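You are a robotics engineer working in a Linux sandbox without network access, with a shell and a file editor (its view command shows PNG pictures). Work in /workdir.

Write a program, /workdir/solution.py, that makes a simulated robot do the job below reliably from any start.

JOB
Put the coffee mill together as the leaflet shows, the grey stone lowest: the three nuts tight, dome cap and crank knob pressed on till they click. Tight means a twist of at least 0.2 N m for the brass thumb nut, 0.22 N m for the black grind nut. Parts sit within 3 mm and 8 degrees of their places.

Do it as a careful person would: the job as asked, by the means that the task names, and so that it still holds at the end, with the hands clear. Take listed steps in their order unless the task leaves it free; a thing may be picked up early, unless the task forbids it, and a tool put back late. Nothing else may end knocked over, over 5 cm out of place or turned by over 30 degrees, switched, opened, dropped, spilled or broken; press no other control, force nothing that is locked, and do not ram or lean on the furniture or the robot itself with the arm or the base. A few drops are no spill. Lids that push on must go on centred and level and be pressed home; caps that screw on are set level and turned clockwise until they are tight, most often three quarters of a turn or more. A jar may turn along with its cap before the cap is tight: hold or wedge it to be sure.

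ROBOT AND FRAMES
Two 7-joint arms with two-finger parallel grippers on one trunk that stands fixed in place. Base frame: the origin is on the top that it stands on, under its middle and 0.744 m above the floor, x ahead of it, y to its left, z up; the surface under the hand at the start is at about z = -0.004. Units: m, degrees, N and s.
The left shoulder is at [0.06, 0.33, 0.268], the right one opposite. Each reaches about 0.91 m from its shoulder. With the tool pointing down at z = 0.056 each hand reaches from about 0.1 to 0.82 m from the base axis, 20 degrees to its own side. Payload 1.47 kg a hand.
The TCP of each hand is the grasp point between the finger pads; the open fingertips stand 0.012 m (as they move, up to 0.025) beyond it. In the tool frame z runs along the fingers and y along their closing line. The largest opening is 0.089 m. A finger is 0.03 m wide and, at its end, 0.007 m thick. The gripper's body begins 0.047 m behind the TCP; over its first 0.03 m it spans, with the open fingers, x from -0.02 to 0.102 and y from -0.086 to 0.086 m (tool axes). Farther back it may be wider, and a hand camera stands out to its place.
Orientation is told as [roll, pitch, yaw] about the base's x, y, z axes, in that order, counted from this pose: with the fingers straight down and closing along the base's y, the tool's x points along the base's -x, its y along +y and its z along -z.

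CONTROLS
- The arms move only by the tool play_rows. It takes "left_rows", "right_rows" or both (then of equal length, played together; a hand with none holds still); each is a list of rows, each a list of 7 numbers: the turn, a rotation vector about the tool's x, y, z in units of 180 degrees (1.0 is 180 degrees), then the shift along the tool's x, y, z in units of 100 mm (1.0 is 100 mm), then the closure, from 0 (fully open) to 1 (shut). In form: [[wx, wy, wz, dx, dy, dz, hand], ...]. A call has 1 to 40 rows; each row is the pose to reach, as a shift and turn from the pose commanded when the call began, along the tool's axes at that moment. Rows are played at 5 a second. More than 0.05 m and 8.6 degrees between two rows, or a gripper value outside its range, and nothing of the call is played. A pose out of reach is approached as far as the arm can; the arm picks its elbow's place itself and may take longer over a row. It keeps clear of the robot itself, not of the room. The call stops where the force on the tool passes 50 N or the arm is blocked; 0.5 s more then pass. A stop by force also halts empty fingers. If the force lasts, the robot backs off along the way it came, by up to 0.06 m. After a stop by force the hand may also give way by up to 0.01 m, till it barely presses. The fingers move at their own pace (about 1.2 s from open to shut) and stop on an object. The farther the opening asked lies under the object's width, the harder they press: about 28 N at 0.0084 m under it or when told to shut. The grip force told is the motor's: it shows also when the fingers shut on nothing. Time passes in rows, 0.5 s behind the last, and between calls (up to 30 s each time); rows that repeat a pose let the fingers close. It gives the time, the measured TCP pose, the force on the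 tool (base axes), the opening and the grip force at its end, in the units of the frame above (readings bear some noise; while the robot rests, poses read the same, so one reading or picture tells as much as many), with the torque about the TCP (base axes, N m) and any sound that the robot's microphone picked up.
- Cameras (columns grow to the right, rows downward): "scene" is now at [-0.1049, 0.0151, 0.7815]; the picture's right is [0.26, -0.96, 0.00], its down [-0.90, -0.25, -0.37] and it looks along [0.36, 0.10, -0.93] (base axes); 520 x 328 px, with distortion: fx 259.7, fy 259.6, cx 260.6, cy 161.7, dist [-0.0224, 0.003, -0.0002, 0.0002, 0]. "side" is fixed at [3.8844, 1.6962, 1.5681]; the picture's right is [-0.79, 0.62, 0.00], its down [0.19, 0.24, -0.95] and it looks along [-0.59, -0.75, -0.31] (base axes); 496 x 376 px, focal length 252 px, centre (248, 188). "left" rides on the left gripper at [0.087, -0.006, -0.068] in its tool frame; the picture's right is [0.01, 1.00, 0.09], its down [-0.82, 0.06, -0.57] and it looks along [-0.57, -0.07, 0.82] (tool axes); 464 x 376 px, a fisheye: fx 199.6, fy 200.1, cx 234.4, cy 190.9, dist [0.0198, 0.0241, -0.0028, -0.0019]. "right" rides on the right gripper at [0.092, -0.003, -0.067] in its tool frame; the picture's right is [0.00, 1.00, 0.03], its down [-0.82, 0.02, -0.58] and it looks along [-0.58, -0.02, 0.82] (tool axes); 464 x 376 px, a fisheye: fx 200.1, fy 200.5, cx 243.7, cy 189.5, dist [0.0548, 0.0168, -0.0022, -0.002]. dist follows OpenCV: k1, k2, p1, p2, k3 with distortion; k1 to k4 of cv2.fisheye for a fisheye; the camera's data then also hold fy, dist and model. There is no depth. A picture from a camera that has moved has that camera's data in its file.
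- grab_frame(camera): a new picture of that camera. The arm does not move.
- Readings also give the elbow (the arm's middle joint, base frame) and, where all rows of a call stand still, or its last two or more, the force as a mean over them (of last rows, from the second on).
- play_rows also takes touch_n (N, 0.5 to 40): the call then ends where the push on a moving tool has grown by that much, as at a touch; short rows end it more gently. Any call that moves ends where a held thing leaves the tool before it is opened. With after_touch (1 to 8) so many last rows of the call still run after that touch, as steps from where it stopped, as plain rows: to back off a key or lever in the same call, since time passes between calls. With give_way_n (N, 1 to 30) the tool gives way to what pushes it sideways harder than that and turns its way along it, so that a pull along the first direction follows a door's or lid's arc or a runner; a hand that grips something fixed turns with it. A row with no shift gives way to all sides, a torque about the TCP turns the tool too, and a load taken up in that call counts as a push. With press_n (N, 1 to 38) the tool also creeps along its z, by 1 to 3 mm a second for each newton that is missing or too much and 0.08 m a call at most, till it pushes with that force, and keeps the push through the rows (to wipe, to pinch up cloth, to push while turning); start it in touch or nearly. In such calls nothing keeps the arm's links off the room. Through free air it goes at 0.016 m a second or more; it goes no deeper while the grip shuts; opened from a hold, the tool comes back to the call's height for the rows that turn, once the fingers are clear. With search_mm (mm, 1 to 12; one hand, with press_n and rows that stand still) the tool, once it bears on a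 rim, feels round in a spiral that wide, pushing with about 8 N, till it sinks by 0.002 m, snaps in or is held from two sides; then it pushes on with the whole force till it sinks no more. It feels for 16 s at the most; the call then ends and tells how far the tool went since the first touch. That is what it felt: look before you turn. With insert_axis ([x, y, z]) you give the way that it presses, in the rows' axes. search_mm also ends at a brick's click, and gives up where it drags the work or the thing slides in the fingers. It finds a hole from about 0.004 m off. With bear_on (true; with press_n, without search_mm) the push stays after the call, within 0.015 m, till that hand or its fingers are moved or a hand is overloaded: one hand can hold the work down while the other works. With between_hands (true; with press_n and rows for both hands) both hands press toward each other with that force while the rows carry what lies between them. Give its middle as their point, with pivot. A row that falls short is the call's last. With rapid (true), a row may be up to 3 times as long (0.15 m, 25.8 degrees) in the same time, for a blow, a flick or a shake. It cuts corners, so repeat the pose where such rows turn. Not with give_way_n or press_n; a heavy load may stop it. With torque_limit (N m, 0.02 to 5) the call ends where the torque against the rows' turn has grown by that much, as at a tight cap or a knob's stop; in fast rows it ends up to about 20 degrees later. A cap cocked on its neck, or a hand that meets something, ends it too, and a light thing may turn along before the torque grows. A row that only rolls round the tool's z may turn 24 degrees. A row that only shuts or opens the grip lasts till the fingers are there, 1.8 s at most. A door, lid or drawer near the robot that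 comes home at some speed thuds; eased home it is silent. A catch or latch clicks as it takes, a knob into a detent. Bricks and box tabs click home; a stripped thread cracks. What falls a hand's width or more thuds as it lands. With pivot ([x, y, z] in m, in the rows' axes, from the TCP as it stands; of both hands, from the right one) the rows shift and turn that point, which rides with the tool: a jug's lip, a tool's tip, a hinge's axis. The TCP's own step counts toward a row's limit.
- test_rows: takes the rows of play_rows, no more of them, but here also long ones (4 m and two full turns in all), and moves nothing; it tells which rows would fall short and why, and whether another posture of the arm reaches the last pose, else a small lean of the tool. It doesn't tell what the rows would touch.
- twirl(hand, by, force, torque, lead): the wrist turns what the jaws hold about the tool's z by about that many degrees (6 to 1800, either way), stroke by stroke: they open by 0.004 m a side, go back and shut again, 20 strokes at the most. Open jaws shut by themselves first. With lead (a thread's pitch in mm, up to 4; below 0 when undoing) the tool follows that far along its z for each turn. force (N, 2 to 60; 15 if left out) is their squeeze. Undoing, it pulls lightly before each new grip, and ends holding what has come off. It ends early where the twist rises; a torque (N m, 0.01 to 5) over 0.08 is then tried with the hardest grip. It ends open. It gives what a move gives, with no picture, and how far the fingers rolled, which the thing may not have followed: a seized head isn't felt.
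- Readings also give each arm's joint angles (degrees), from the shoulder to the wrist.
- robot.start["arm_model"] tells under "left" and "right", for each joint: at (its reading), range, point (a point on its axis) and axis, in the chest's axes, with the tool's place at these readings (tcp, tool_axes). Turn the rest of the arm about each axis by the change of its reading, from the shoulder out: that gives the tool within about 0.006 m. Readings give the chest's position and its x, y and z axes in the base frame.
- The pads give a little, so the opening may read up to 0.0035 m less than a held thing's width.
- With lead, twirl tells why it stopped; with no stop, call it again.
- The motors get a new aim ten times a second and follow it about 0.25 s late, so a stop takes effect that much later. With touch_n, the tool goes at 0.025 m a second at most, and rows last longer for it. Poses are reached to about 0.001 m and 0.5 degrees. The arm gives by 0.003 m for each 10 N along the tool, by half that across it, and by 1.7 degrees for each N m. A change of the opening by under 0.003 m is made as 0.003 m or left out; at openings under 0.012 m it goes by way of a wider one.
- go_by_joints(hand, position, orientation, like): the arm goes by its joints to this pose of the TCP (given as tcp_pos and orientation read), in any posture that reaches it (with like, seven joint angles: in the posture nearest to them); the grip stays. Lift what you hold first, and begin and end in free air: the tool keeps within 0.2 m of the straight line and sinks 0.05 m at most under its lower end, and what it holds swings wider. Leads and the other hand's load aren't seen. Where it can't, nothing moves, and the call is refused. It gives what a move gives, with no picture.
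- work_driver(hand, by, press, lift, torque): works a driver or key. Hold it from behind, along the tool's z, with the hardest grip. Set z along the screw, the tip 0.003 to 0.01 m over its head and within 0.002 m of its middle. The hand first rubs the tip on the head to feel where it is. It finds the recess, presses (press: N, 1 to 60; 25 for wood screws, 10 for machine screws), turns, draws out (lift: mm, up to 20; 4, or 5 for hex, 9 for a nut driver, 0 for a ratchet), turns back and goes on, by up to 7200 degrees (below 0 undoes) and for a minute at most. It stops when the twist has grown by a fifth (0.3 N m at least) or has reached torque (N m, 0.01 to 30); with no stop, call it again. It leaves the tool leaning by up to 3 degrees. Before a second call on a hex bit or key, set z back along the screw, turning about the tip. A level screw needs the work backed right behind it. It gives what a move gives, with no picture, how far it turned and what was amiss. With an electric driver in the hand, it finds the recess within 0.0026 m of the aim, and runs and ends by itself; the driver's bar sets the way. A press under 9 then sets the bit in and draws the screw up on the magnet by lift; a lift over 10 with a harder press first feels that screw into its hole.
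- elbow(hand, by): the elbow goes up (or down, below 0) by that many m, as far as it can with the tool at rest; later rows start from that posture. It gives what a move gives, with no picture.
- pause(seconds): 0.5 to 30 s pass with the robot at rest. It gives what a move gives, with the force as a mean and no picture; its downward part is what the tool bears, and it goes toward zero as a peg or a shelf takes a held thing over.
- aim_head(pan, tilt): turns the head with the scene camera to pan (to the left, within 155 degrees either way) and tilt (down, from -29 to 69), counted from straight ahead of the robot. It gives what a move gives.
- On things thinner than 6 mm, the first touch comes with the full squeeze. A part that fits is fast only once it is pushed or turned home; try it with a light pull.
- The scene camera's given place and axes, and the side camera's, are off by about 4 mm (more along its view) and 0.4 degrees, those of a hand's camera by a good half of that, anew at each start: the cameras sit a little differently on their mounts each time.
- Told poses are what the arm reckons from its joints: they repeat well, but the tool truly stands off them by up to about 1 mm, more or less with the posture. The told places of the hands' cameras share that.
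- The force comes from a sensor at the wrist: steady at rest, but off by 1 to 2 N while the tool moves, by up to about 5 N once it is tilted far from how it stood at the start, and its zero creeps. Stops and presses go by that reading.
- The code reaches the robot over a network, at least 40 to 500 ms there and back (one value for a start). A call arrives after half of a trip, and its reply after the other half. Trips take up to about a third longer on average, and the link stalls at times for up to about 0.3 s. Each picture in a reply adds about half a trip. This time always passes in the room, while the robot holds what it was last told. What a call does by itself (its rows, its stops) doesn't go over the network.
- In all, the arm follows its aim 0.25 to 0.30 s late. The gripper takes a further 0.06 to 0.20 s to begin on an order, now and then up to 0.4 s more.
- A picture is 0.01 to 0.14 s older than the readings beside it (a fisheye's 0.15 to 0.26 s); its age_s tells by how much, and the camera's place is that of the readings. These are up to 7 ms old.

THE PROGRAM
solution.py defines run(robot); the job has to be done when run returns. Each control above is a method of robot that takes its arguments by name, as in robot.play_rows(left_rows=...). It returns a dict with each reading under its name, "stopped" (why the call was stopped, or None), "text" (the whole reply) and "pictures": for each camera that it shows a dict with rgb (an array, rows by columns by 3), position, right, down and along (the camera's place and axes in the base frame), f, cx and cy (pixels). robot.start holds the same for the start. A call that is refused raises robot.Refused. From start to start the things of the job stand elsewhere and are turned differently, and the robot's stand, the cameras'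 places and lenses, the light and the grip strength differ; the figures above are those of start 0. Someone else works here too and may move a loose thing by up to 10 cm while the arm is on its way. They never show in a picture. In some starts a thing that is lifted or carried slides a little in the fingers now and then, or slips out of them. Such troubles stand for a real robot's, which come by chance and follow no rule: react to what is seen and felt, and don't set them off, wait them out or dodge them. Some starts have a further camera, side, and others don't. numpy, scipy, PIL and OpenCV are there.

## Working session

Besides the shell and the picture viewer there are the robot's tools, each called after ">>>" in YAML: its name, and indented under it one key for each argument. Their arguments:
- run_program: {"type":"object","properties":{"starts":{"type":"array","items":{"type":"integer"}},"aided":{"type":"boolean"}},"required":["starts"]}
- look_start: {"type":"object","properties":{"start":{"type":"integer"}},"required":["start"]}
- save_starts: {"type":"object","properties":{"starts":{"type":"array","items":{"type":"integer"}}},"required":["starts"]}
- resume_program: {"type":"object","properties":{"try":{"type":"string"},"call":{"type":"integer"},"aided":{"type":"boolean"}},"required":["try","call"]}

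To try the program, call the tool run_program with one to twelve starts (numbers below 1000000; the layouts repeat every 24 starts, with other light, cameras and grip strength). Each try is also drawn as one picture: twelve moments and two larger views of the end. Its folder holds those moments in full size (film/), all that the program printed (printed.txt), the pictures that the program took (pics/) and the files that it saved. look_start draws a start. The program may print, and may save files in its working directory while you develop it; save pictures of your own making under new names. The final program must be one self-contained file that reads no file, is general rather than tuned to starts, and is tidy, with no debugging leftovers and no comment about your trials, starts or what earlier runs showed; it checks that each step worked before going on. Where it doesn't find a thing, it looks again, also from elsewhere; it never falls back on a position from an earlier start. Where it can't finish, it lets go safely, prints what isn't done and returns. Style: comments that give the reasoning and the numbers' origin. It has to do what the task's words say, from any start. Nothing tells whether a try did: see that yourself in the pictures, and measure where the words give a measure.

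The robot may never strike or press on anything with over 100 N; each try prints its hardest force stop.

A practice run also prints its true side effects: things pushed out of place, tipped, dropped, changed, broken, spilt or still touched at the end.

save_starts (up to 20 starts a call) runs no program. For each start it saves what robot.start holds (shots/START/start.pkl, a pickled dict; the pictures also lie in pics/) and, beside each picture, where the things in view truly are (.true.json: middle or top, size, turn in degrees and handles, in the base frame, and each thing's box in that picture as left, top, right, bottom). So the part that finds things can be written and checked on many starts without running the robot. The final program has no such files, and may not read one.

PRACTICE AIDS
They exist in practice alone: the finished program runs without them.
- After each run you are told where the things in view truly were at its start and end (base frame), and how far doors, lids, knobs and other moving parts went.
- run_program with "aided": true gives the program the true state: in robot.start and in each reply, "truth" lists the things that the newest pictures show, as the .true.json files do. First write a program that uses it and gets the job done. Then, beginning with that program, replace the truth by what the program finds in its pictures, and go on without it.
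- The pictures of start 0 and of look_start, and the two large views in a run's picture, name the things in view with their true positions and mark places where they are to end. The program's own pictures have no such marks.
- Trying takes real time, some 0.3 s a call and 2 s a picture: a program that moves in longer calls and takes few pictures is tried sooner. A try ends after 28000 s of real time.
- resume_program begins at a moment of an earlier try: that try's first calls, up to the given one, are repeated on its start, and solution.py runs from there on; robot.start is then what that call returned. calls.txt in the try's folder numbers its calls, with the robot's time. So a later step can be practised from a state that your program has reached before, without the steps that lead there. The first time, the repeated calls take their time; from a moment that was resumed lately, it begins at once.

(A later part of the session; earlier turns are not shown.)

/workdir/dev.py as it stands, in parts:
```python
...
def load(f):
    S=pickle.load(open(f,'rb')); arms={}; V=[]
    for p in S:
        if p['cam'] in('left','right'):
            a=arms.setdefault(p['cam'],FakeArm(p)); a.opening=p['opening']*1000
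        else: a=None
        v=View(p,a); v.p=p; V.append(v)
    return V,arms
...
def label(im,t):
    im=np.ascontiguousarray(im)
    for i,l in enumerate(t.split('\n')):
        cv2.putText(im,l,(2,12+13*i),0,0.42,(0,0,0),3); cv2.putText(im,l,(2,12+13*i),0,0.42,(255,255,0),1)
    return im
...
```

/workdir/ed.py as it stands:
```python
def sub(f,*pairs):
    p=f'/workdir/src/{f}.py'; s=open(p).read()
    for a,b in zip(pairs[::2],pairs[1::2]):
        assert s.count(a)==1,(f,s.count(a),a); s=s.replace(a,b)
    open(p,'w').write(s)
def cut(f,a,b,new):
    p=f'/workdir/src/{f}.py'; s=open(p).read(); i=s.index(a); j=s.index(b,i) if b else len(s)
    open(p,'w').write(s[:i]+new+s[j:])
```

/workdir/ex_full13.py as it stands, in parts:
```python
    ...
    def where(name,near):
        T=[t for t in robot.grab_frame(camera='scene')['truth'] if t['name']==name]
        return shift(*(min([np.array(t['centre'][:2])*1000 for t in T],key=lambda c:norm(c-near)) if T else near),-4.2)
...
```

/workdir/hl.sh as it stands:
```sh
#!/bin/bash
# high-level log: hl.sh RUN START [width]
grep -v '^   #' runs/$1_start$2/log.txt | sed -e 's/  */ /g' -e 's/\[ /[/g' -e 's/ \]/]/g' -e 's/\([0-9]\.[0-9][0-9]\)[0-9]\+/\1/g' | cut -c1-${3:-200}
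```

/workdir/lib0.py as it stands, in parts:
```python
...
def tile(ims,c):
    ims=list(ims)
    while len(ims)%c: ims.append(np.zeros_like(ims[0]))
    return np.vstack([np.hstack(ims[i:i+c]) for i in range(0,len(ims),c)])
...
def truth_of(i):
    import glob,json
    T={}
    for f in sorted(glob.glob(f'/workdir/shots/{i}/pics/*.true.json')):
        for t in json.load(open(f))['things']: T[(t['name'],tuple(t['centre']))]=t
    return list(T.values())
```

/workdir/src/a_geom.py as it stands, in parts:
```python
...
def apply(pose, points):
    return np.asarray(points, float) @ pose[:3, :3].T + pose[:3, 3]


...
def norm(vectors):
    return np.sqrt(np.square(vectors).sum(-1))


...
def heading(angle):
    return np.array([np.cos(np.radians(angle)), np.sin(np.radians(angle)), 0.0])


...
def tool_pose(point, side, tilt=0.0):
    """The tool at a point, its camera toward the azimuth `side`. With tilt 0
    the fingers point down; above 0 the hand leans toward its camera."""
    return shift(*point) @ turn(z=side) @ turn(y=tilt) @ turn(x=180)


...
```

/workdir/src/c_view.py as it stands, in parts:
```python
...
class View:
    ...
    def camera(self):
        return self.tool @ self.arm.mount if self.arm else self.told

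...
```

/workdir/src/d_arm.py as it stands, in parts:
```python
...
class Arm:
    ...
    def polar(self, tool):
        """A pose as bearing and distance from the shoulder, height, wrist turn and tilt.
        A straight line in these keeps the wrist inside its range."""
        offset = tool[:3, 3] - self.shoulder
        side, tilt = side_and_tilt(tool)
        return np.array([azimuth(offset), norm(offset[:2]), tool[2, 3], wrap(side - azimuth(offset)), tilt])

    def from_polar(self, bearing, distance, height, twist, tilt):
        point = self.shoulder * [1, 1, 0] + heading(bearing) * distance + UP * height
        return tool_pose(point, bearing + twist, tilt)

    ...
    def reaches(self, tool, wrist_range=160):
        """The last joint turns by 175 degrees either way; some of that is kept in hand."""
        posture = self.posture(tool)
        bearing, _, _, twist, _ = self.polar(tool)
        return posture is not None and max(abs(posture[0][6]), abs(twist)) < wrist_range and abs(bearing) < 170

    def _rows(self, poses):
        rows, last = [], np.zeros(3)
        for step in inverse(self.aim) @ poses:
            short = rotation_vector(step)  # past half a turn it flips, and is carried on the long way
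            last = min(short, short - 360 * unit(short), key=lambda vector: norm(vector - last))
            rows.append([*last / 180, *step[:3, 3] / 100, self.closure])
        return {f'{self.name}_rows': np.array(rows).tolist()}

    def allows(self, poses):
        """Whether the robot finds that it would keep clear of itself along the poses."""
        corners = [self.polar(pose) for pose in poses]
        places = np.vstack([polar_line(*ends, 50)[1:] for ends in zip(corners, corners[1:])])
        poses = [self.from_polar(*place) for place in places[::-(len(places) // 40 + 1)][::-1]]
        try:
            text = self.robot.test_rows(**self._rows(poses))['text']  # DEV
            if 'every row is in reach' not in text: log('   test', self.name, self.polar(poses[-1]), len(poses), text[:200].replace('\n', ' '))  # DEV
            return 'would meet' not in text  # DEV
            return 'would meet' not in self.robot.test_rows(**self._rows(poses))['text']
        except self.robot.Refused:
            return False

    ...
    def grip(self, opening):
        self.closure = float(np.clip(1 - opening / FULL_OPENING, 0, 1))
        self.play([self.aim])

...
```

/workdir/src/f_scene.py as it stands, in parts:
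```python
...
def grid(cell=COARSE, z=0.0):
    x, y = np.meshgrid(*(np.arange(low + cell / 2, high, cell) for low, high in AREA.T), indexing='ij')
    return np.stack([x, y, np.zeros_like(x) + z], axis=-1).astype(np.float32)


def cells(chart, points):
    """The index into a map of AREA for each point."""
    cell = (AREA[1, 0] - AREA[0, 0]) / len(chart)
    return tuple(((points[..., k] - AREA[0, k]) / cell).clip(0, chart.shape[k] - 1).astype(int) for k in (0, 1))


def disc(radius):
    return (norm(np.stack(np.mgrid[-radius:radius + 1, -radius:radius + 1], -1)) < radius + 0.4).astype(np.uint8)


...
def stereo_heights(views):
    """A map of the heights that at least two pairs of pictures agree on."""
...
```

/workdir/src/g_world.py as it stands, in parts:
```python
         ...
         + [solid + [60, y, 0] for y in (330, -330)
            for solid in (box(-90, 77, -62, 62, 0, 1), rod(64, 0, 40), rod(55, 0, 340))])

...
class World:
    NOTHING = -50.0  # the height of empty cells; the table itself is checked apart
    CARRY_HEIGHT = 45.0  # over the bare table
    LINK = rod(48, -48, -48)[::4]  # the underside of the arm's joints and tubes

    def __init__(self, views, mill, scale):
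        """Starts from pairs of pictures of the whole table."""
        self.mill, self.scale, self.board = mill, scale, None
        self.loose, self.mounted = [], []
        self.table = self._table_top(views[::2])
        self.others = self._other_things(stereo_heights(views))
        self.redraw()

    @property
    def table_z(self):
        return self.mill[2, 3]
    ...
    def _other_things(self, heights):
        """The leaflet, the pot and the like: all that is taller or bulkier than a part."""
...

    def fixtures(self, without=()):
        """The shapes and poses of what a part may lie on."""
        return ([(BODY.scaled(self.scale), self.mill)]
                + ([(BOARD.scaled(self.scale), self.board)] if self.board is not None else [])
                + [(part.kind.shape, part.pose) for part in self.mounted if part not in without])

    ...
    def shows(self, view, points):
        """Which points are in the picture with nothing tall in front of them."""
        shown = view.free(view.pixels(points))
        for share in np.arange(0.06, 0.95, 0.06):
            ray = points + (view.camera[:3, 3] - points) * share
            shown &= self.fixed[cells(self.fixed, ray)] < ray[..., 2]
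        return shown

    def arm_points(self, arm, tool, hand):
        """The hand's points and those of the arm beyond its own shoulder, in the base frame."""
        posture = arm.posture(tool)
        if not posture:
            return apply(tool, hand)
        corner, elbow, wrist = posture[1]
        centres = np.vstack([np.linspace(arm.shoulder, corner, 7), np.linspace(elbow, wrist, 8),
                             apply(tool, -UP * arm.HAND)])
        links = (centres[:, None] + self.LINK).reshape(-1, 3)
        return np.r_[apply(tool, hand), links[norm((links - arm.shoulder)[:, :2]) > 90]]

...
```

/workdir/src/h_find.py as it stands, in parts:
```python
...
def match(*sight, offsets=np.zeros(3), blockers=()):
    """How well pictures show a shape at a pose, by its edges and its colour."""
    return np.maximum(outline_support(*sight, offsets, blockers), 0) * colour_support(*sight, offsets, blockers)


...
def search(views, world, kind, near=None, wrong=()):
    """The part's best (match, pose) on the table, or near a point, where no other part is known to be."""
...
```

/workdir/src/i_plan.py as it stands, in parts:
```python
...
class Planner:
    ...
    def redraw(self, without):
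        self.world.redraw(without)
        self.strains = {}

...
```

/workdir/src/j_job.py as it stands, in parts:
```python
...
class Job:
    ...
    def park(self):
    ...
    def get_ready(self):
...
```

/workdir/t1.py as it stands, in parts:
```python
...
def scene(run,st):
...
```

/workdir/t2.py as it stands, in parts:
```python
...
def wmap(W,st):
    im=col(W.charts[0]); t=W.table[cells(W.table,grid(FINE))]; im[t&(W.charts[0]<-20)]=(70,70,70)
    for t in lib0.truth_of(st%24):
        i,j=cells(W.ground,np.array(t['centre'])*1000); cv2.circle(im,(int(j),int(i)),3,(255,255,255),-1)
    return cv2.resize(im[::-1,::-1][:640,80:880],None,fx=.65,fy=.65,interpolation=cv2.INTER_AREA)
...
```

View /workdir/v/a.png

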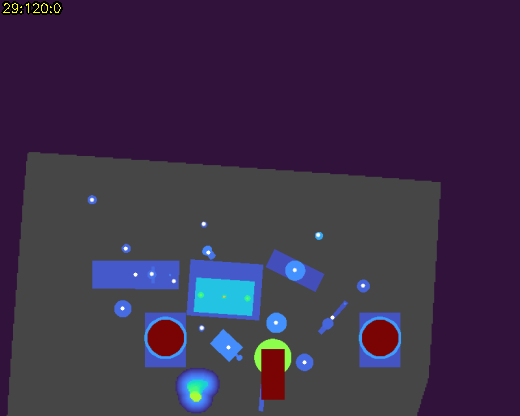

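```bash
cd /workdir && cat src/f_scene.py src/h_find.py; cat t2.py
```

```text
from e_parts import *  # DEV

# ----------------------------------------------------------------------------
# Finding the mill, the parts board and whatever else stands on the table
# ----------------------------------------------------------------------------

AREA = np.array([[-400.0, -1000.0], [1100.0, 1000.0]])  # all that the arms can come near
COARSE = 4.0  # the cell of maps that are made from pictures: about two pixels


def grid(cell=COARSE, z=0.0):
    x, y = np.meshgrid(*(np.arange(low + cell / 2, high, cell) for low, high in AREA.T), indexing='ij')
    return np.stack([x, y, np.zeros_like(x) + z], axis=-1).astype(np.float32)


def cells(chart, points):
    """The index into a map of AREA for each point."""
    cell = (AREA[1, 0] - AREA[0, 0]) / len(chart)
    return tuple(((points[..., k] - AREA[0, k]) / cell).clip(0, chart.shape[k] - 1).astype(int) for k in (0, 1))


def disc(radius):
    return (norm(np.stack(np.mgrid[-radius:radius + 1, -radius:radius + 1], -1)) < radius + 0.4).astype(np.uint8)


def mosaic(views, points, material, shown=None):
    """How much each point looks like the material (with None: its colour), over the views
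    that show it. Near ones count most, and what is only seen from over a metre away fades."""
    total, weights = 0.0, 1.0
    for k, view in enumerate(views):
        pixels = view.pixels(points)
        weight = (view.free(pixels) if shown is None else shown[k]) * (1000 / norm(points - view.camera[:3, 3])) ** 4
        value = view.likeness(pixels, material) if material else sample(view.colour, pixels).T
        total, weights = total + weight * value, weights + weight
    return total / weights


def nearest_views(views, point, count):
    showing = [view for view in views if view.free(view.pixels(point[None]))[0]]
    return sorted(showing, key=lambda view: norm(view.camera[:3, 3] - point))[:count]


def stereo_points(first, second):
    """Points on the patterned surfaces and edges that two pictures from nearby places show."""
    def blur(image, radius=3):
        return cv2.GaussianBlur(image, (0, 0), radius)

    # Both are redrawn with their rows in planes through the two eyes, at their own
    # 200 pixels to the radian. 64 shifts then reach to 130 mm from the eyes.
    eye = first.camera[:3, 3]
    base = second.camera[:3, 3] - eye
    aside = unit(np.cross(UP, base))
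    roll, along = np.mgrid[-230:230, -240:240][..., None] / 200
    rays = np.sin(along) * unit(base) + np.cos(along) * (np.sin(roll) * aside
                                                         + np.cos(roll) * np.cross(aside, unit(base)))
    layers = []
    for view in (first, second):
        pixels = view.project(rays @ view.camera[:3, :3])
        grey = np.log(sample(view.rgb @ np.float32([0.6, 0.3, 0.1]), pixels) + 20)
        detail = blur(grey, 0.8) - blur(grey, 4)
        layers.append(np.array([detail, blur(detail ** 2) + 0.02 ** 2, view.free(pixels)]))
    detail, power, free = layers[0]
    scores = np.empty((64,) + detail.shape, np.int8)  # correlation in percent
    for k in range(len(scores)):
        other = np.roll(layers[1], k, axis=2)
        scores[k] = 200 * blur(detail * other[0]) / (power + other[1]) * free * other[2]
    best = scores[1:-1].argmax(0) + 1
    before, peak, after = (np.take_along_axis(scores, best[None] + k, 0)[0] / 100 for k in (-1, 0, 1))
    rival = np.max([score * (np.abs(best - k) > 3) for k, score in enumerate(scores)], axis=0) / 100
    parallax = best + 0.5 * (after - before) / (2 * peak - before - after + 0.001)
    sure = (16 * parallax * (peak > np.maximum(0.7, rival + 0.12))).astype(np.int16)
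    sure = cv2.filterSpeckles(sure, 0, 60, 12)[0] > 16
    angle = along[sure, 0]
    depth = norm(base) / (np.tan(angle) - np.tan(angle - parallax[sure] / 200)) / np.cos(angle)
    return (eye + rays[sure] * depth[:, None])[depth < 700]


def stereo_heights(views):
    """A map of the heights that at least two pairs of pictures agree on."""
    charts = []
    for first, second in zip(views[::2], views[1::2]):
        points = stereo_points(first, second)
        points = points[points[:, 2] < first.tool[2, 3] - 25]  # what is higher belongs to the robot
        charts.append(np.full(grid().shape[:2], -50, np.float32))
        np.maximum.at(charts[-1], cells(charts[-1], points), points[:, 2])
    confirmed = np.sort([cv2.dilate(chart, disc(2)) for chart in charts], axis=0)[-2]
    return np.minimum(np.max(charts, axis=0), confirmed)


def find_slab(views, shape, material, table_z, spread):
    """Finds a shape whose first solid is a big flat slab: first as a rectangle of the right
    colour in a rim of table, then by its edges. Returns (support, pose, scale)."""
    points = grid(z=table_z + PLATE)
    inside, around = mosaic(views, points, material), mosaic(views, points, 'table')
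    low, high = shape.corners[0].min(0), shape.corners[0].max(0)
    offsets = np.stack(np.mgrid[-40:41, -40:41, :1], axis=-1)[:, :, 0] * COARSE
    best, yaws, results = np.full(inside.shape, -9.0), np.zeros(inside.shape), []
    for yaw in range(0, 180, 4):
        outside = (np.abs(apply(turn(z=-yaw), offsets)) - (high - low) / 2)[..., :2].max(-1)
        core, rim = outside < 0, (outside > 3) & (outside < 22)
        core, rim = core / core.sum(), rim / rim.sum()
        score = cv2.filter2D(inside, -1, core) + cv2.filter2D(around, -1, rim / 2 - core)
        best, yaws = np.maximum(best, score), np.where(score > best, yaw, yaws)
    for _ in range(3):
        peak = np.unravel_index(best.argmax(), best.shape)
        best[norm(points - points[peak]) < 80] = -9
        near = nearest_views(views, points[peak], 5)
        for flip in (0, 180):
            guess = shift(*points[peak][:2], table_z) @ turn(z=yaws[peak] + flip)

            def posed(q):
                return shift(*q[:3]) @ guess @ turn(z=q[3]) @ zoom(1 + q[4]) @ shift(*-(low + high)[:2] / 2)

            q = fit(lambda q: [(view, shape, inverse(view.camera) @ posed(q), ()) for view in near],
                    spread, (9, 7, 6, 5, 4, 3, 2, 2))
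            results.append((outline_support(near, shape, posed(q)), posed(q) @ zoom(1 / (1 + q[4])), 1 + q[4]))
    log('slab', np.array([r[0] for r in results]))  # DEV
    return max(results, key=lambda result: result[0])


def find_board(views, shape, table_z):
    """The board's rib and peg are faint and may carry parts, so the end
    that they are at is taken to be the one with more edges of any kind."""
    def clutter(pose):
        points = apply(pose, shape.edge[shape.edge[:, 2] > 10])
        return sum(norm(sample(slope, view.pixels(points))) @ view.free(view.pixels(points))
                   for view in nearest_views(views, pose[:3, 3], 4) for slope in view.slopes)

    support, pose, _ = find_slab(views, shape, 'copper', table_z, (15, 15, 0.01, 5, 0.0001))
    log('board', support, [clutter(p) for p in (pose, pose @ turn(z=180))])  # DEV
    return max(pose, pose @ turn(z=180), key=clutter) if support > 0.45 else None


FINGERTIPS = Shape([(box(-14.75, 14.75, 44.8, 49.9, -4, 11.1) * [1, sign, 1], None) for sign in (1, -1)], spacing=2)


def calibrate(views, arms, mill, scale, spindle_tops):
    """Fits the mill's pose and size together with the mounts of the hands' cameras. Each arm
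    gets its own pose of the mill, as each stands off its told pose in its own way; where it
    has felt the spindle's top, that fixes the height. The open fingertips tie each camera
    to the place where parts are held. Returns the scale."""
    def pose_all(q):
        for arm, own in zip(arms, np.split(q[5:], len(arms))):
            arm.mount = arm.told_mount @ shift(*own[:3]) @ turn(*own[3:6])
            arm.mill = mill @ shift(*q[:3] + own[6:9]) @ turn(*own[9:] + UP * q[3])
            if arm in spindle_tops:
                arm.mill[2, 3] = spindle_tops[arm] - SPINDLE_TOP * (scale + q[4])

    def of_mill(q):
        pose_all(q)
        return [(view, BODY, inverse(view.camera) @ view.arm.mill @ zoom(scale + q[4]), ()) for view in views]

    def with_fingers(q):
        return of_mill(q) + [(view, FINGERTIPS, inverse(view.arm.mount), ()) for view in unmasked]

    unmasked = [copy.copy(view) for view in views]
    for view in unmasked:
        view.valid = np.ones_like(view.valid)
    spread = [5, 5, 5, 2, 0.02] + ([3, 3, 4] + [0.3] * 3 + [0.6] * 3 + [0.1] * 3) * len(arms)
    q = fit(with_fingers, spread, (2, 1.5, 1.5, 1.5), fit(of_mill, spread, (9, 7, 5, 4, 3, 2, 1.5)))
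    log('calibrate', q[:5], q[5:17], q[17:])  # DEV
    pose_all(q)
    for arm in arms:  # the mill stands level; its top is where the fit has to hold
        arm.mill = shift(*apply(arm.mill, UP * 170)[:2], arm.mill[2, 3]) @ turn(z=azimuth(arm.mill[:3, 0]))
    return scale + q[4]
from g_world import *  # DEV

# ----------------------------------------------------------------------------
# Finding the parts
# ----------------------------------------------------------------------------

# A part scores 0.35 to 0.85 where it lies; other things seldom come to 0.3.
WEAK_MATCH, PLAIN_MATCH = 0.22, 0.55


def colour_support(views, shape, pose, offsets, blockers):
    """The share of the shape's surface that has its colour, with the pose moved by each of the offsets."""
    total, count = 0.0, 1.0
    for view in views:
        index = shape.skin_seen(apply(inverse(pose), view.camera[:3, 3]))
        points = apply(pose, shape.skin[index])
        pixels = view.pixels(points)
        # Steel mirrors the light above; its flanks show whatever is around.
        free = view.free(pixels) & ((shape.material[index] != 'steel') | (shape.skin_normal[index] @ pose[2, :3] > 0.9))
        for other, where in blockers:
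            free &= ~other.hides(apply(inverse(where), points), apply(inverse(where), view.camera[:3, 3]))
        for material in set(shape.material) - {None}:
            chosen = pixels[free & (shape.material[index] == material)]
            total = total + view.likeness(chosen + view.slides(pose[:3, 3], offsets), material).sum(-1)
            count += len(chosen)
    # From close by, steel may mirror the hand instead of the light; then its edges alone have to do.
    close = norm(views[-1].camera[:3, 3] - pose[:3, 3]) < 330
    return np.maximum(total / count, 0.37 * (close and 'steel' in shape.material))


def match(*sight, offsets=np.zeros(3), blockers=()):
    """How well pictures show a shape at a pose, by its edges and its colour."""
    return np.maximum(outline_support(*sight, offsets, blockers), 0) * colour_support(*sight, offsets, blockers)


def refine(views, kind, pose, spread=3.0, blockers=()):
    """Fits a lying part's place and turn to the edges in the pictures."""
    def posed(q):
        return shift(*pose[:2, 3] + q[:2]) @ turn(z=q[2]) @ shift(*-pose[:2, 3]) @ pose

    def sights(q):
        return [(view, kind.shape, inverse(view.camera) @ posed(q),
                 [(other, inverse(view.camera) @ where) for other, where in blockers]) for view in views]

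    turns = kind.period or 5 < lean_of(pose) < 175
    return posed(fit(sights, (spread, spread, 3 * spread if turns else 0.001), (3, 2, 1.5, 1.5)))


def knob_outward(views, shape, pose):
    """Only the brass knob tells the drawer's ends apart. Where the knob would be hidden, nothing speaks against it."""
    def evidence(pose):
        total = 0.0
        for view in views:
            index = shape.skin_seen(apply(inverse(pose), view.camera[:3, 3]))
            pixels = view.pixels(apply(pose, shape.skin[index[shape.material[index] == 'brass']]))
            total += (view.likeness(pixels, 'brass') - 0.5 * view.likeness(pixels, 'table') - 0.1) @ view.free(pixels)
        return total

    return max(pose, pose @ turn(z=180), key=evidence)


def locate(views, world, kind, spot, rest, close=False):
    """The part's best (match, pose) close to a spot, lying at the given rest."""
    views = nearest_views([view for view in views if world.shows(view, spot[None] + UP * 8)[0]], spot, 3)
    if not views:
        return 0.0, None
    step = np.clip(norm(views[0].camera[:3, 3] - spot) / 140, 1.5, 3)  # 1.5 pixels
    radius = norm(apply(kind.resting(rest), kind.shape.points)[:, :2]).max()
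    line = np.arange(-1, 1.01, step / max(12, radius / 3)) * max(12, radius / 3)
    offsets = np.stack(np.meshgrid(line, line, 0.0), axis=-1).reshape(-1, 3)
    # A part can overhang the edge of what it lies on, but not reach into something beside it.
    heights = world.support(spot + offsets)
    fits = world.support(spot + offsets + ring(0.4 * kind.width, 0)[::4, None]).max(0) == heights
    offsets, heights = (offsets[fits], heights[fits]) if fits.any() else (offsets, heights)
    blockers = [(shape, pose) for shape, pose in world.fixtures()[:1] if norm(pose[:2, 3] - spot[:2]) < 200]
    yaw_step = np.clip(np.degrees(2.5 * step / radius), 6, 15)
    tries = []
    for height, yaw in itertools.product(np.unique(heights), np.arange(0, kind.period_at(rest) or 1, yaw_step)):
        pose, level = shift(*spot[:2], height) @ turn(z=yaw) @ kind.resting(rest), offsets[heights == height]
        scores = match(views, kind.shape, pose, offsets=level, blockers=blockers)
        tries.append((scores.max(), shift(*level[scores.argmax()]) @ pose))
    poses = [refine(views, kind, pose, blockers=blockers) for _, pose in sorted(tries, key=first_item)[-3:]]
    if kind.name == 'drawer':
        poses = [knob_outward(views, kind.shape, pose) for pose in poses]
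    score, pose = max(((match(views, kind.shape, pose, blockers=blockers), pose) for pose in poses), key=first_item)
    if close:  # the arm's postures disagree by a millimetre or two, which shows from there
        score = np.mean([match([view], kind.shape, refine([view], kind, pose, 1.5, blockers), blockers=blockers)
                         for view in views])
    return score * (1.0 if rest == kind.rests[0] else 0.65 if rest == 180 else 0.8), pose


def hold_seen(view, kind, hold):
    """The tool's pose in a held part's frame as the picture shows it. The fingers fix the part
    along their closing line; it can only slide along their faces and swing about that line."""
    held = inverse(hold)
    pinch = shift(z=fingertip(kind.width) - 5)

    def posed(q):
        return shift(q[0], 0, q[1]) @ pinch @ turn(y=q[2]) @ inverse(pinch) @ held @ turn(z=q[3])

    def odds(q):  # a part rather slides down than aside
        return 1 - norm(view.tool[:2, ::2] @ q[:2]) / 80 - abs(q[2]) / 120

    def score(q):
        return outline_support([view], kind.shape, view.tool @ posed(q)) * odds(q)

    def fitted(guess, spread):
        return guess + fit(lambda q: [(view, kind.shape, inverse(view.arm.mount) @ posed(guess + q), ())], spread)

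    # Only a big part shows its tilt and turn well enough to improve on how it lay.
    steady = np.zeros(4)
    if np.ptp(kind.shape.points, axis=0).max() > 42:
        steady = fitted(steady, (0.3, 0.3, 1.5, 1.5 if kind.period else 0.001))
    nudges = np.stack(np.meshgrid([-1, 0, 1], 0.0, [-1, 0, 1]), axis=-1).reshape(-1, 3)
    tries = []
    for guess in itertools.product(range(-6, 7, 3), range(-3, 13, 3), range(-20, 21, 4), [0]):
        scores = outline_support([view], kind.shape, view.tool @ posed(guess), nudges @ view.tool[:3, :3].T)
        guess += np.r_[nudges[scores.argmax(), ::2], 0, 0]
        tries.append((scores.max() * odds(guess), guess))
    slid = max((fitted(guess, (0.5, 0.5, 2, 2 if kind.period else 0.001))
                for _, guess in sorted(tries, key=first_item)[-4:]), key=score)
    log('inhand', kind.name, round(score(np.zeros(4)), 2), steady, round(score(steady), 2), slid, round(score(slid), 2))  # DEV
    return inverse(posed(slid if score(slid) > score(steady) + 0.1 else steady))


def likely_spots(views, world, kind, rest, points, vacant, shown):
    """Spots where the part's colour fills its width, the likeliest first. In turn those are
    taken where that colour ends at its rim, and those that differ from what is round them."""
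    skin = apply(kind.resting(rest), kind.shape.skin[kind.shape.skin_seen(kind.resting(rest)[2, :3] * 1e4)])
    tops = points[world.table] + UP * np.median(skin[:, 2])
    likeness, colour = np.zeros(vacant.shape), np.zeros(points.shape)
    colour[world.table] = mosaic(views, tops, None, shown).T * [1, 1, 0.5]
    for tint in ('brass', 'lit brass') if kind.shape.material[0] == 'brass' else kind.shape.material[:1]:
        likeness[world.table] += mosaic(views, tops, tint, shown)
    spun = np.vstack([apply(turn(z=yaw), skin[norm(skin[:, :2]) < 0.55 * kind.width]) for yaw in range(0, 360, 10)])
    core = np.histogram2d(*spun[:, :2].T, bins=(np.arange(-14, 16) - 0.5) * COARSE)[0] / len(spun)

    middle, reach = cv2.filter2D(colour, -1, core), 0.55 * kind.width / COARSE + 2.5
    contrast = np.sort([norm(middle - np.roll(colour, (reach * heading(angle)[:2]).round().astype(int), (0, 1)))
                        for angle in range(0, 360, 20)], axis=0)[:4].mean(0)
    blobs = cv2.filter2D(likeness, -1, core) * contrast / (contrast + 0.3)

    for height in np.unique(points[vacant, 2]):  # it has to stand out from what it lies on
        level = points[..., 2] == height
        likeness[level] -= np.median(likeness[level & vacant]) * (np.count_nonzero(level) > 200)
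    rim = (ndimage.binary_dilation(core, disc(3)) & ~ndimage.binary_dilation(core, disc(2))).astype(np.uint8)
    # The rim's brightest point counts too, so that lines such as the table's edge drop out.
    patches = (cv2.filter2D(likeness, -1, core - 0.3 * rim / rim.sum())
               - 0.5 * cv2.dilate(cv2.filter2D(likeness, -1, core), rim))

    for heat in itertools.cycle((patches, blobs)):
        spot = points[np.unravel_index((heat * vacant).argmax(), heat.shape)]
        vacant = vacant & (norm(points[..., :2] - spot[:2]) > max(20, kind.width * 0.6))
        yield spot


def search(views, world, kind, near=None, wrong=()):
    """The part's best (match, pose) on the table, or near a point, where no other part is known to be."""
    points = grid()
    points[..., 2] = world.support(points)
    vacant = world.table & (world.fixed[cells(world.fixed, points)] < points[..., 2] + 20)
    taken = np.full(vacant.shape, world.NOTHING)
    for part in [*world.loose, *wrong]:
        if part.pose is not None:
            draw(taken, part.kind.shape.corners, part.pose)
    vacant &= cv2.dilate(taken, disc(1)) == world.NOTHING
    if near is not None:
        vacant &= norm(points[..., :2] - near[:2]) < 200
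    shown = [world.shows(view, points[world.table] + UP * 8) for view in views]
    best = 0.0, None
    L.results = []  # DEV
    for rest in kind.rests:
        spots = likely_spots(views, world, kind, rest, points, vacant, shown)
        for count, spot in zip(range(16 if rest == kind.rests[0] else 5), spots):
            if best[0] > PLAIN_MATCH - 0.02 * count:  # the less likely the spots, the sooner content
                break
            score, pose = locate(views, world, kind, spot, rest)
            L.results.append((score, pose))  # DEV
            if score > best[0] and vacant[cells(vacant, Part(kind, pose).middle)]:
                best = score, pose
    return best
from t1 import *
col=lambda H: cv2.applyColorMap(np.clip((H+30)*.75,0,255).astype(np.uint8),cv2.COLORMAP_TURBO)[...,::-1].copy()
def wmap(W,st):
    im=col(W.charts[0]); t=W.table[cells(W.table,grid(FINE))]; im[t&(W.charts[0]<-20)]=(70,70,70)
    for t in lib0.truth_of(st%24):
        i,j=cells(W.ground,np.array(t['centre'])*1000); cv2.circle(im,(int(j),int(i)),3,(255,255,255),-1)
    return cv2.resize(im[::-1,::-1][:640,80:880],None,fx=.65,fy=.65,interpolation=cv2.INTER_AREA)
if __name__=='__main__':
  ims=[]
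  for st in (100,104,113):
    V,arms=loadv(23,start=st); A_=list(arms.values())
    q,M,s=find_slab(V[::2],BODY,'dark',-4,(15,15,4,5,.04))
    s=calibrate(nearest_views(V[::2],M[:3,3],8),A_,M,s,{a:{100:-8,104:-6,113:-7.5}[st]+192*s for a in A_})
    W=World(V,A_[0].mill,s); W.board=find_board(V[::2],BOARD.scaled(s),W.table_z); W.redraw(); ims.append(wmap(W,st)); print(W.table_z,s)
  wr('v/a.png',tile(ims,3))
```

```bash
cd /workdir
cat > solution.py <<'E'
import sys; sys.path.insert(0,'/workdir/src')
from j_job import *
import re,pickle
def run(robot):
    job=Job(robot); job.get_ready(); job.park(); l,r=job.arms; out=[]
    for a in job.arms:
        a.hop(a.from_polar(105*a.outward,420,420,0,0)); a.hop(a.from_polar(135*a.outward,420,420,0,0))
    def probe(a,what,centre,az,z,rel,tilt,far):
        poses=[tool_pose(np.r_[centre,z]+heading(az)*d,az+180+rel,tilt) for d in np.linspace(far,far-33*7,34)]
        if not a.reaches(poses[0]): return
        pre=[a.from_polar(*p) for p in np.linspace(a.polar(a.aim),a.polar(poses[0]),7)[1:]]
        try: t=robot.test_rows(**a._rows(pre+poses))['text']
        except robot.Refused as e: t='REF '+str(e)
        out.append((a.name,what,az,z,rel,tilt,poses,t,a.opening))
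    r.grip(50)
    r.hop(r.from_polar(-75,420,420,0,0)); r.hop(r.from_polar(-15,450,420,0,0)); r.hop(r.from_polar(45,480,380,0,0))
    for az in (-30,-60):
      for z in (30,150):
        for rel in range(0,360,45):
          for tilt in (0,30): probe(r,'other',[60,330],az,z,rel,tilt,320)
    for az in (0,-45,-90):
      for z in (30,150):
        for rel in range(0,360,45): probe(r,'post',[0,0],az,z,rel,0,250 if az>-90 else 200)
    for az in (45,):
      for z in (30,150):
        for rel in range(45,360,45):
          for tilt in (0,-25,25): probe(r,'own',[60,-330],az,z,rel,tilt,300)
    pickle.dump(out,open('probe.pkl','wb'))
E
```

```text
(no output)
```

>>> run_program:
  starts: [121]
  aided: true

```text
start 121: the program ran to its end; ended at 50 s after 129 calls; force stops 0; side effects: none; picture: runs/030_start121/film.png
truly, at the start (base frame, m): grounds drawer middle [0.222, 0.549, 0.012], turned 35.0 degrees; grey bed stone middle [0.436, 0.273, 0.004], turned 40.0 degrees; white runner stone middle [0.348, 0.378, 0.004], turned 18.0 degrees; square drive sleeve middle [0.262, 0.034, 0.042], turned 46.0 degrees; stone casing middle [0.251, 0.365, 0.014], turned -24.0 degrees; copper hopper middle [0.42, 0.647, 0.014], turned 141.0 degrees; feed worm middle [0.422, 0.437, 0.02], turned 65.0 degrees; mill crank middle [0.436, 0.019, 0.006], turned 113.0 degrees; thrust washer middle [0.259, -0.025, 0.013], turned -73.0 degrees; red spacer middle [0.429, 0.105, 0.002], turned -103.0 degrees; brass thumb nut middle [0.59, -0.064, 0.003], turned -156.0 degrees; brass thumb nut middle [0.066, 0.193, 0.003], turned 170.0 degrees; black grind nut middle [0.492, 0.514, 0.002], turned -135.0 degrees; dome cap middle [0.34, -0.05, 0.004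], turned -3.0 degrees; crank knob middle [0.545, 0.01, 0.009], turned -96.0 degrees; parts board middle [0.263, -0.074, 0.009], turned -83.0 degrees
truly, at the end (base frame, m): grounds drawer middle [0.222, 0.549, 0.012], turned 35.0 degrees; grey bed stone middle [0.436, 0.273, 0.004], turned 40.0 degrees; white runner stone middle [0.348, 0.378, 0.004], turned 18.0 degrees; square drive sleeve middle [0.262, 0.034, 0.042], turned 46.0 degrees; stone casing middle [0.251, 0.365, 0.014], turned -24.0 degrees; copper hopper middle [0.42, 0.647, 0.014], turned 141.0 degrees; feed worm middle [0.422, 0.437, 0.02], turned 65.0 degrees; mill crank middle [0.436, 0.019, 0.006], turned 113.0 degrees; thrust washer middle [0.259, -0.025, 0.013], turned -73.0 degrees; red spacer middle [0.429, 0.105, 0.002], turned -103.0 degrees; brass thumb nut middle [0.59, -0.064, 0.003], turned -156.0 degrees; brass thumb nut middle [0.066, 0.193, 0.003], turned 170.0 degrees; black grind nut middle [0.492, 0.514, 0.002], turned -135.0 degrees; dome cap middle [0.34, -0.05, 0.004], turned -3.0 degrees; crank knob middle [0.545, 0.01, 0.009], turned -96.0 degrees; parts board middle [0.263, -0.074, 0.009], turned -83.0 degrees
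0, -164.12]} p[445.2 439.7 419.7] o[   0.     0.  -164.3] w88.7 g0.0 F[-0.2  0.1  0. ] T[ 0.   -0.02  0.01] j[-14, -12, -2, 98, 0, 94, 0] 
   #0 t11.7 r9 go_by_joints {'position': [0.2, 0.72, 0.42], 'orientation': [0.0, -0.0, -110.0]} p[204.5 724.  420.1] o[   0.1   -0.1 -110. ] w88.7 g0.1 F[ 0.1 -0.2  0.2] T[0.04 0.03 0.  ] j[-72, -9, 2, 94, 0, 94, 0] 
   #0 t15.2 r11 go_by_joints {'position': [0.45, -0.26, 0.42], 'orientation': [0.0, -0.0, -170.0]} p[ 453.7 -260.9  419.7] o[  -0.1    0.1 -170. ] w88.7 g0.0 F[0.  0.  0.4] T[-0.02  0.    0.  ] j[12, -13, -2, 99, 0, 94, 0] 
   #0 t17.8 r13 go_by_joints {'position': [0.2, -0.72, 0.42], 'orientation': [0.0, -0.0, 110.0]} p[ 203.  -724.6  420.2] o[  0.1   0.1 110. ] w88.7 g0.1 F[-0.1  0.2  0.8] T[-0.03 -0.02  0.  ] j[-71, -9, 1, 95, 0, 94, 0] 
   #0 t20.2 r15 go_by_joints {'position': [-0.05, 0.74, 0.42], 'orientation': [0.0, 0.0, -75.0]} p[-47.8 735.6 419.5] o[  0.1   0.2 -75.1] w88.7 g0.2 F[0.  0.  0.1] T[-0.01  0.01  0.01] j[-108, -9, 2, 95, 0, 94, 0] 
   #0 t21.5 r16 go_by_joints {'position': [-0.24, 0.63, 0.42], 'orientation': [0.0, 0.0, -45.0]} p[-237.2  626.7  420.3] o[  0.3   0.  -44.8] w88.7 g0.1 F[ 0.  -0.3  0. ] T[0.04 0.02 0.02] j[-130, -9, -5, 95, 0, 94, 1] 
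   #0 t23.1 r17 go_by_joints {'position': [-0.05, -0.74, 0.42], 'orientation': [0.0, 0.0, 75.0]} p[ -50.1 -735.4  419.6] o[-0.3 -0.1 74.9] w88.7 g0.0 F[-0.6  0.2  0.3] T[-0.03 -0.07 -0.01] j[-108, -9, 2, 95, 1, 94, -1] 
   #0 t24.6 r18 go_by_joints {'position': [-0.24, -0.63, 0.42], 'orientation': [0.0, 0.0, 45.0]} p[-237.5 -626.3  420.3] o[ 0.  -0.2 45. ] w88.7 g0.1 F[0.  0.1 0.3] T[-0.02 -0.01  0.  ] j[-130, -9, -4, 94, -1, 94, 0] 
   #0 t26.1 r19 play_rows {'right_rows': 1} p[-237.1 -626.8  420.3] o[ 0.  -0.2 45. ] w50.0 g0.1 F[-0.1  0.   0.1] T[ 0.   -0.02 -0.01] j[-130, -9, -4, 94, -1, 94, 1] 
   #0 t28.1 r21 go_by_joints {'position': [0.17, -0.74, 0.42], 'orientation': [0.0, 0.0, 105.0]} p[ 169.2 -735.4  419.8] o[  0.    0.  105.1] w50.0 g0.2 F[0.7 0.4 0.5] T[-0.07  0.08 -0.01] j[-74, -9, -1, 95, 0, 94, 0] 
   #0 t30.9 r23 go_by_joints {'position': [0.49, -0.45, 0.42], 'orientation': [0.0, 0.0, 165.0]} p[ 494.6 -447.4  420. ] o[ -0.1  -0.1 164.9] w50.0 g0.1 F[0.6 0.1 0.5] T[-0.03  0.08  0.  ] j[-20, -3, 4, 88, 0, 94, 0] 
   #0 t33.8 r25 go_by_joints {'position': [0.4, 0.01, 0.38], 'orientation': [0.0, 0.0, -135.0]} p[399.2   9.4 379.1] o[   0.    -0.1 -134.8] w50.0 g0.1 F[-0.2  0.3  0.8] T[-0.04 -0.03  0.  ] j[12, 2, 34, 90, -1, 88, 0]
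```

```bash
cd /workdir && cat > t12.py <<'E'
from dev import *
from j_job import *
import re
O=pickle.load(open('runs/030_start121/probe.pkl','rb'))
res={}
for name,what,az,z,rel,tilt,poses,t,op in O:
    far={'other':320,'own':300,'post':250 if az>-90 else 200}[what]
    m=re.search(r'short: row ([\d, ]+)\(row (\d+): (.*?);',t)
    if not m: s='ok' if 'every row' in t else t[:30]
    else:
        n=int(m[2]); why=m[3].replace('the arm would meet ','').replace('the other arm','').replace('the ','')[:14]
        s=(f'{far-7*(n-7)}' if n>6 else 'pre')+why
    res.setdefault((what,az,z,tilt),[]).append(f'{rel}:{s}')
for k,v in res.items(): print(k,' '.join(v))
print({re.search(r'\(row \d+: (.*?);',o[7])[1] for o in O if 'short' in o[7]})
E
python t12.py
```

```text
('other', -30, 30, 0) 0:173robot's body 45:124robot's body 135:117robot's body 180:117robot's body 225:124robot's body 270:152robot's body 315:124robot's body
('other', -30, 30, 30) 0:229 45:152 135:110robot's body 180:89robot's body 225:110robot's body 270:152robot's body 315:208
('other', -30, 150, 0) 0:159 45:131 135:131 180:131 225:131 270:138 315:152
('other', -30, 150, 30) 0:257 45:152 135:103robot's body 180:89robot's body 225:103robot's body 270:201arm is stretch 315:229
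('other', -60, 30, 0) 0:166robot's body 45:117robot's body 90:145robot's body 180:117robot's body 225:117robot's body 270:145robot's body 315:117robot's body
('other', -60, 30, 30) 0:229 45:152 225:103robot's body 270:145robot's body 315:166
('other', -60, 150, 0) 0:166 45:117 90:138 180:124 225:117 270:138 315:117
('other', -60, 150, 30) 0:236 45:159 90:131 180:ok 225:96robot's body 270:131 315:201
('post', 0, 30, 0) 0:117robot's body 90:103robot's body 135:82robot's body 180:68robot's body 225:82robot's body 270:103robot's body 315:82robot's body
('post', 0, 150, 0) 0:89robot's body 90:61robot's body 135:33robot's body 180:33robot's body 225:33robot's body 270:61robot's body 315:33robot's body
('post', -45, 150, 0) 0:89robot's body 45:33robot's body 135:40robot's body 180:40robot's body 225:40robot's body 270:61robot's body 315:47robot's body
('own', 45, 30, 0) 45:188robot's body 90:167joint 4 at its 135:167joint 4 at its 180:188robot's body 225:188robot's body 270:181robot's body 315:181robot's body
('own', 45, 30, -25) 45:111robot's body 90:146robot's body 270:146robot's body 315:104joint 4 at its
('own', 45, 30, 25) 90:146robot's body 135:104robot's body 180:97robot's body 225:104robot's body 270:146robot's body
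('own', 45, 150, 0) 45:118robot's body 90:132robot's body 135:111robot's body 180:118robot's body 225:111robot's body 270:139robot's body 315:118robot's body
('own', 45, 150, -25) 45:111robot's body 90:132robot's body 135:146robot's body 225:181joint 2, 4 at  270:132robot's body 315:104robot's body
('own', 45, 150, 25) 45:181joint 2, 4 at  90:132robot's body 135:97robot's body 180:83robot's body 225:97robot's body 270:132robot's body 315:153robot's body
{'the arm is stretched', "the arm would meet the robot's body", 'joint 4 at its end (1 is at the shoulder)', 'joint 2, 4 at its end (1 is at the shoulder)', 'the arm would meet the other arm'}
```

```bash
cd /workdir && printf "import sys; sys.path.insert(0,'/workdir/src')\nfrom j_job import *\n" > solution.py; for s in 120 121 122 123 125 126 129 130; do echo "== $s"; ./hl.sh 029 $s 100 | sed '/^STATE/q' | grep '^seen\|^guess\|^close' | python -c "
import sys,re
for l in sys.stdin:
    m=re.match(r'(\w+) ([a-z ]+) ([\d.]+) (\[.*?\]) err\[(.*?)\]',l)
    if not m: print('?',l[:60].strip(),end='; '); continue
    e=sum(float(x)**2 for x in m[5].split())**.5
    if e>4 or m[2] in('sleeve',) or m[1]=='close' and float(m[3])<.4: print(m[1][0],m[2],m[3],f'e{e:.0f}',m[4] if e>4 else '',end='; ')
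print()
"; done; python - <<'E'
import lib0,numpy as np
P=[]
for i in range(24):
    T={t['name']:t for t in lib0.truth_of(i)}
    P+=[t['centre'][:2] for t in lib0.truth_of(i) if t['name'] in __import__('dev').NAMES]
    if 'parts board' in T and 'square drive sleeve' in T:
        b=T['parts board']; a=np.radians(b['yaw']); d=np.array(T['square drive sleeve']['centre'][:2])-b['centre'][:2]
        print((1000*np.array([d@[np.cos(a),np.sin(a)],d@[-np.sin(a),np.cos(a)]])).round().astype(int),end='')
P=np.array(P); print('\n',P.min(0),P.max(0)); print(sorted((P[P[:,0]<.06]*1000).round().astype(int).tolist()))
E
```

```text
== 120
s sleeve 0.24 e609 [-239. 683. 2.]; c knob 0.33 e1 ; g sleeve 0.24 e609 [-239. 683. 2.]; c sleeve 0.12 e630 [-256. 697. 2.]; g sleeve 0.17 e555 [-290. 125. 37.]; c sleeve 0.18 e556 [-291. 125. 37.]; g sleeve 0.17 e447 [-124. 37. 37.]; c sleeve 0.26 e451 [-123. 34. 2.]; 
== 121
s sleeve 0.45 e1 ; g sleeve 0.45 e1 ; c sleeve 0.35 e1 ; 
== 122
s sleeve 0.46 e1 ; ? guess worm 0.53 [202. 552. 22.]; g sleeve 0.46 e1 ; c sleeve 0.38 e1 ; 
== 123
s sleeve 0.47 e1 ; g sleeve 0.47 e1 ; c sleeve 0.36 e1 ; 
== 125
s sleeve 0.33 e1 ; c knob 0.39 e1 ; g sleeve 0.33 e1 ; c sleeve 0.34 e1 ; 
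== 126
s sleeve 0.39 e390 [594. 121. -3.]; g sleeve 0.39 e390 [594. 121. -3.]; c sleeve 0.27 e390 [594. 131. -3.]; 
== 129
s sleeve 0.33 e0 ; g sleeve 0.33 e0 ; c sleeve 0.42 e0 ; 
== 130
s knob 0.25 e611 [40. 193. 7.]; s sleeve 0.39 e0 ; g knob 0.12 e450 [134. -285. 7.]; g sleeve 0.39 e0 ; c sleeve 0.34 e1 ; 
[-119   20][-114   15][-112   -1][-91  -5][-95   7][-88   2][-92  -9][-116   10][-110    7][-87   1]
 [-0.06 -0.4 ] [0.87 0.69]
[[-56, 189], [-15, -97], [3, 109], [30, 137], [33, -162], [38, 184], [43, -175], [44, -100], [45, 146], [53, 163], [55, 207]]
```

```bash
cd /workdir && cat crop.py; grep -n 'view.*sleeve' runs/029_start126/log.txt | head -3; cat sv.py; cat t1.py
```

```text
# crop.py RUN:START NAME [views]: crops round the true part
from dev import *
from j_job import *
import sys
ims=[]
for a in sys.argv[1:]:
    run,st,name,*sel=a.split(':'); sel=list(eval('['+sel[0]+']')) if sel else None
    V,arms,w=state(int(run),st,0,sel or range(0,32,2)); w.redraw(); kind=next(k for k in KINDS if k.name==name).scaled(w.scale)
    t=[t for t in lib0.truth_of(int(st)%24) if NAMES.get(t['name'])==name][0]; pose=true_pose(t,kind); c=Part(kind,pose).middle
    for v in [V[i] for i in sel] if sel else nearest_views([v for v in V[:32:2] if w.shows(v,c[None])[0]],c,3):
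        if sel: t=min([t for t in v.d['truth'] if NAMES.get(t['name'])==name] or [t],key=lambda t:norm(np.array(t['centre'])*1000-v.tool[:3,3])); pose=true_pose(t,kind); c=Part(kind,pose).middle
        h=int(max(14,np.ptp(kind.shape.points,axis=0).max()*200/norm(v.camera[:3,3]-c))); p=v.pixels(c).astype(int); q=refine([v],kind,pose,1.0)
        ims.append(label(cv2.resize(np.pad(gam(v.rgb),((h,h),(h,h),(0,0)))[p[1]:p[1]+2*h,p[0]:p[0]+2*h],(190,190),interpolation=cv2.INTER_CUBIC),f'{outline_support([v],kind.shape,q):.2f} {colour_support([v],kind.shape,q,np.zeros(3),()):.2f}'))
wr('v/a.png',tile(ims,min(6,len(ims))))
175:   #244 view 49 left confirm sleeve
180:   #252 view 50 left confirm sleeve
# sv.py RUN:START:i,j,k ...  -> v/a.png
from dev import *
import sys
ims=[]; crop='c' in sys.argv
for a in sys.argv[1:]:
    if a=='c': continue
    run,st,sel=a.split(':'); sel=list(eval('['+sel+']')); V,_=loadv(int(run),sel,st)
    f=lambda im: cv2.resize(im[110:330,100:372],None,fx=1.2,fy=1.2,interpolation=cv2.INTER_CUBIC) if crop else cv2.resize(im,None,fx=.7,fy=.7,interpolation=cv2.INTER_AREA)
    ims+=[label(f(gam(V[i].rgb)),f"{st}:{i} {V[i].d['tag']}") for i in sel]
wr('v/a.png',tile(ims,min(4,len(ims))))
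from dev import *
from h_find import *
import sys
def evaluate(V,W,st,s,show=True):
    T=[t for t in lib0.truth_of(st%24) if t['name'] in NAMES]
    W.loose=[Part(k.scaled(s)) for k in KINDS]; W.redraw(); out=[]
    for p in sorted(W.loose,key=lambda p:-np.prod(np.ptp(p.kind.shape.points,axis=0)[:2])):
        q,p.pose=search(V,W,p.kind)
        if p.pose is None: out.append(p.kind.name+' NONE'); continue
        tp=[Part(p.kind,true_pose(t,p.kind)) for t in T if NAMES[t['name']]==p.kind.name]
        d=lambda pose:min(norm(Part(p.kind,pose).middle-t.middle) for t in tp)
        t=min(tp,key=lambda t:norm(t.middle-p.middle)); rival=max([r[0] for r in L.results if r[1] is not None and d(r[1])>12]+[0])
        dy=wrap(azimuth(p.pose[:3,1])-azimuth(t.pose[:3,1]),(p.kind.period or 1e-3) if lean_of(t.pose)<20 else 360)
        bad=d(p.pose)>5 or abs(lean_of(p.pose)-lean_of(t.pose))>10 or (abs(dy)>10 and p.kind.period!=90)
        (bad or rival>.6*q or q<.3) and out.append(f"{p.kind.name[:6]} {q*100:.0f}/{rival*100:.0f}"+(f" BAD(d{d(p.pose):.0f} l{lean_of(p.pose):.0f} y{dy:.0f})" if bad else ''))
    print(st,', '.join(out))
def scene(run,st):
    V,_,W=state(run,st,0,range(32)); return V[:32],W
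    import gzip,os
    V,arms=loadv(run,range(32),start=st); V=V[:32]; A_=list(arms.values()); f=f'runs/{run:03d}_start{st}/state0.pkl'
    q,M,s=find_slab(V[::2],BODY,'dark',-4,(15,15,4,5,.04))
    if os.path.exists(f):
        w,X,_=pickle.load(gzip.open(f)); M,s=w.mill,w.scale
        for a,x in zip(A_,X): a.mount,a.mill=x
    else: s=calibrate(nearest_views(V[::2],M[:3,3],8),A_,M,s,{a:{100:-8,104:-6,113:-7.5}[st]+192*s for a in A_}); M=A_[0].mill
    W=World(V,M,s); W.board=find_board(V[::2],BOARD.scaled(s),W.table_z); W.redraw(); return V,W
if __name__=='__main__':
  for a in sys.argv[1:]:
    run,st=map(int,a.split(':')); t0=time.time(); V,W=scene(run,st); t1=time.time()
    evaluate(V[::2],W,st,W.scale)
```

```bash
cd /workdir && python - <<'E'
from ed import *
sub('g_world',"""        self.others = self._other_things(stereo_heights(views))
        self.redraw()
""","""        self.others = self._other_things(stereo_heights(views))
        self.redraw()
        self.others = np.maximum(self.others, np.where(self._unseen(views[::2]), self.TALLEST, self.NOTHING))
        self.redraw()
""",
"""    def fixtures(self""","""    def _unseen(self, views):
        \"\"\"Where a thing might stand, or reach higher, without two pairs having shown it.\"\"\"
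        points = grid(2 * COARSE)
        points[..., 2] = np.maximum(cv2.dilate(self.fixed, disc(8))[cells(self.fixed, points)] + 10, self.table_z + 80)
        count = sum(self.shows(view, points) & in_stereo_range(points - view.camera[:3, 3]) for view in views)
        unseen = ndimage.binary_opening((count < 2) & (points[..., 2] < self.TALLEST), disc(4))
        return unseen[cells(unseen, grid(FINE))]

    def fixtures(self""",
"""    CARRY_HEIGHT =""","""    TALLEST = 290.0  # the leaflet on its stand
    CARRY_HEIGHT =""",
"rod(55, 0, 340))])","rod(55, 0, 650))])",
"""        centres = np.vstack([np.linspace(arm.shoulder, corner, 7), np.linspace(elbow, wrist, 8),
                             apply(tool, -UP * arm.HAND)])
        links = (centres[:, None] + self.LINK).reshape(-1, 3)
""","""        centres = np.r_[np.linspace(arm.shoulder, corner, 7), np.linspace(elbow, wrist, 8)]
        links = np.r_[(centres[:, None] + self.LINK).reshape(-1, 3), apply(tool, -UP * arm.HAND) + 1.35 * self.LINK]
""")
sub('f_scene',"""def stereo_points(""","""def in_stereo_range(offsets):
    \"\"\"Pairs of pictures are matched up to 700 mm from the eyes, and 65 degrees from straight down.\"\"\"
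    return (norm(offsets) < 700) & (offsets[..., 2] < -0.42 * norm(offsets))


def stereo_points(""")
E
cat > t13.py <<'E'
# rebuild maps from surveys
from t2 import *
ims=[]
for a in sys.argv[1:]:
    run,st=map(int,a.split(':')); V,w=scene(run,st); W=World(V,w.mill,w.scale); W.board=w.board; W.redraw(); ims.append(label(cv2.resize(wmap(W,st),None,fx=.75,fy=.75,interpolation=cv2.INTER_AREA),a))
wr('v/a.png',tile(ims,min(4,len(ims))))
E
sed -i 's/\[:640,80:880\]/[:740,50:950]/; s/fx=.65,fy=.65/fx=.55,fy=.55/' t2.py; python t13.py 29:120 29:121 29:125 29:126 29:129 29:130 28:103 28:104 28:108 28:113 28:115 28:118
```

```text
(no output)
```

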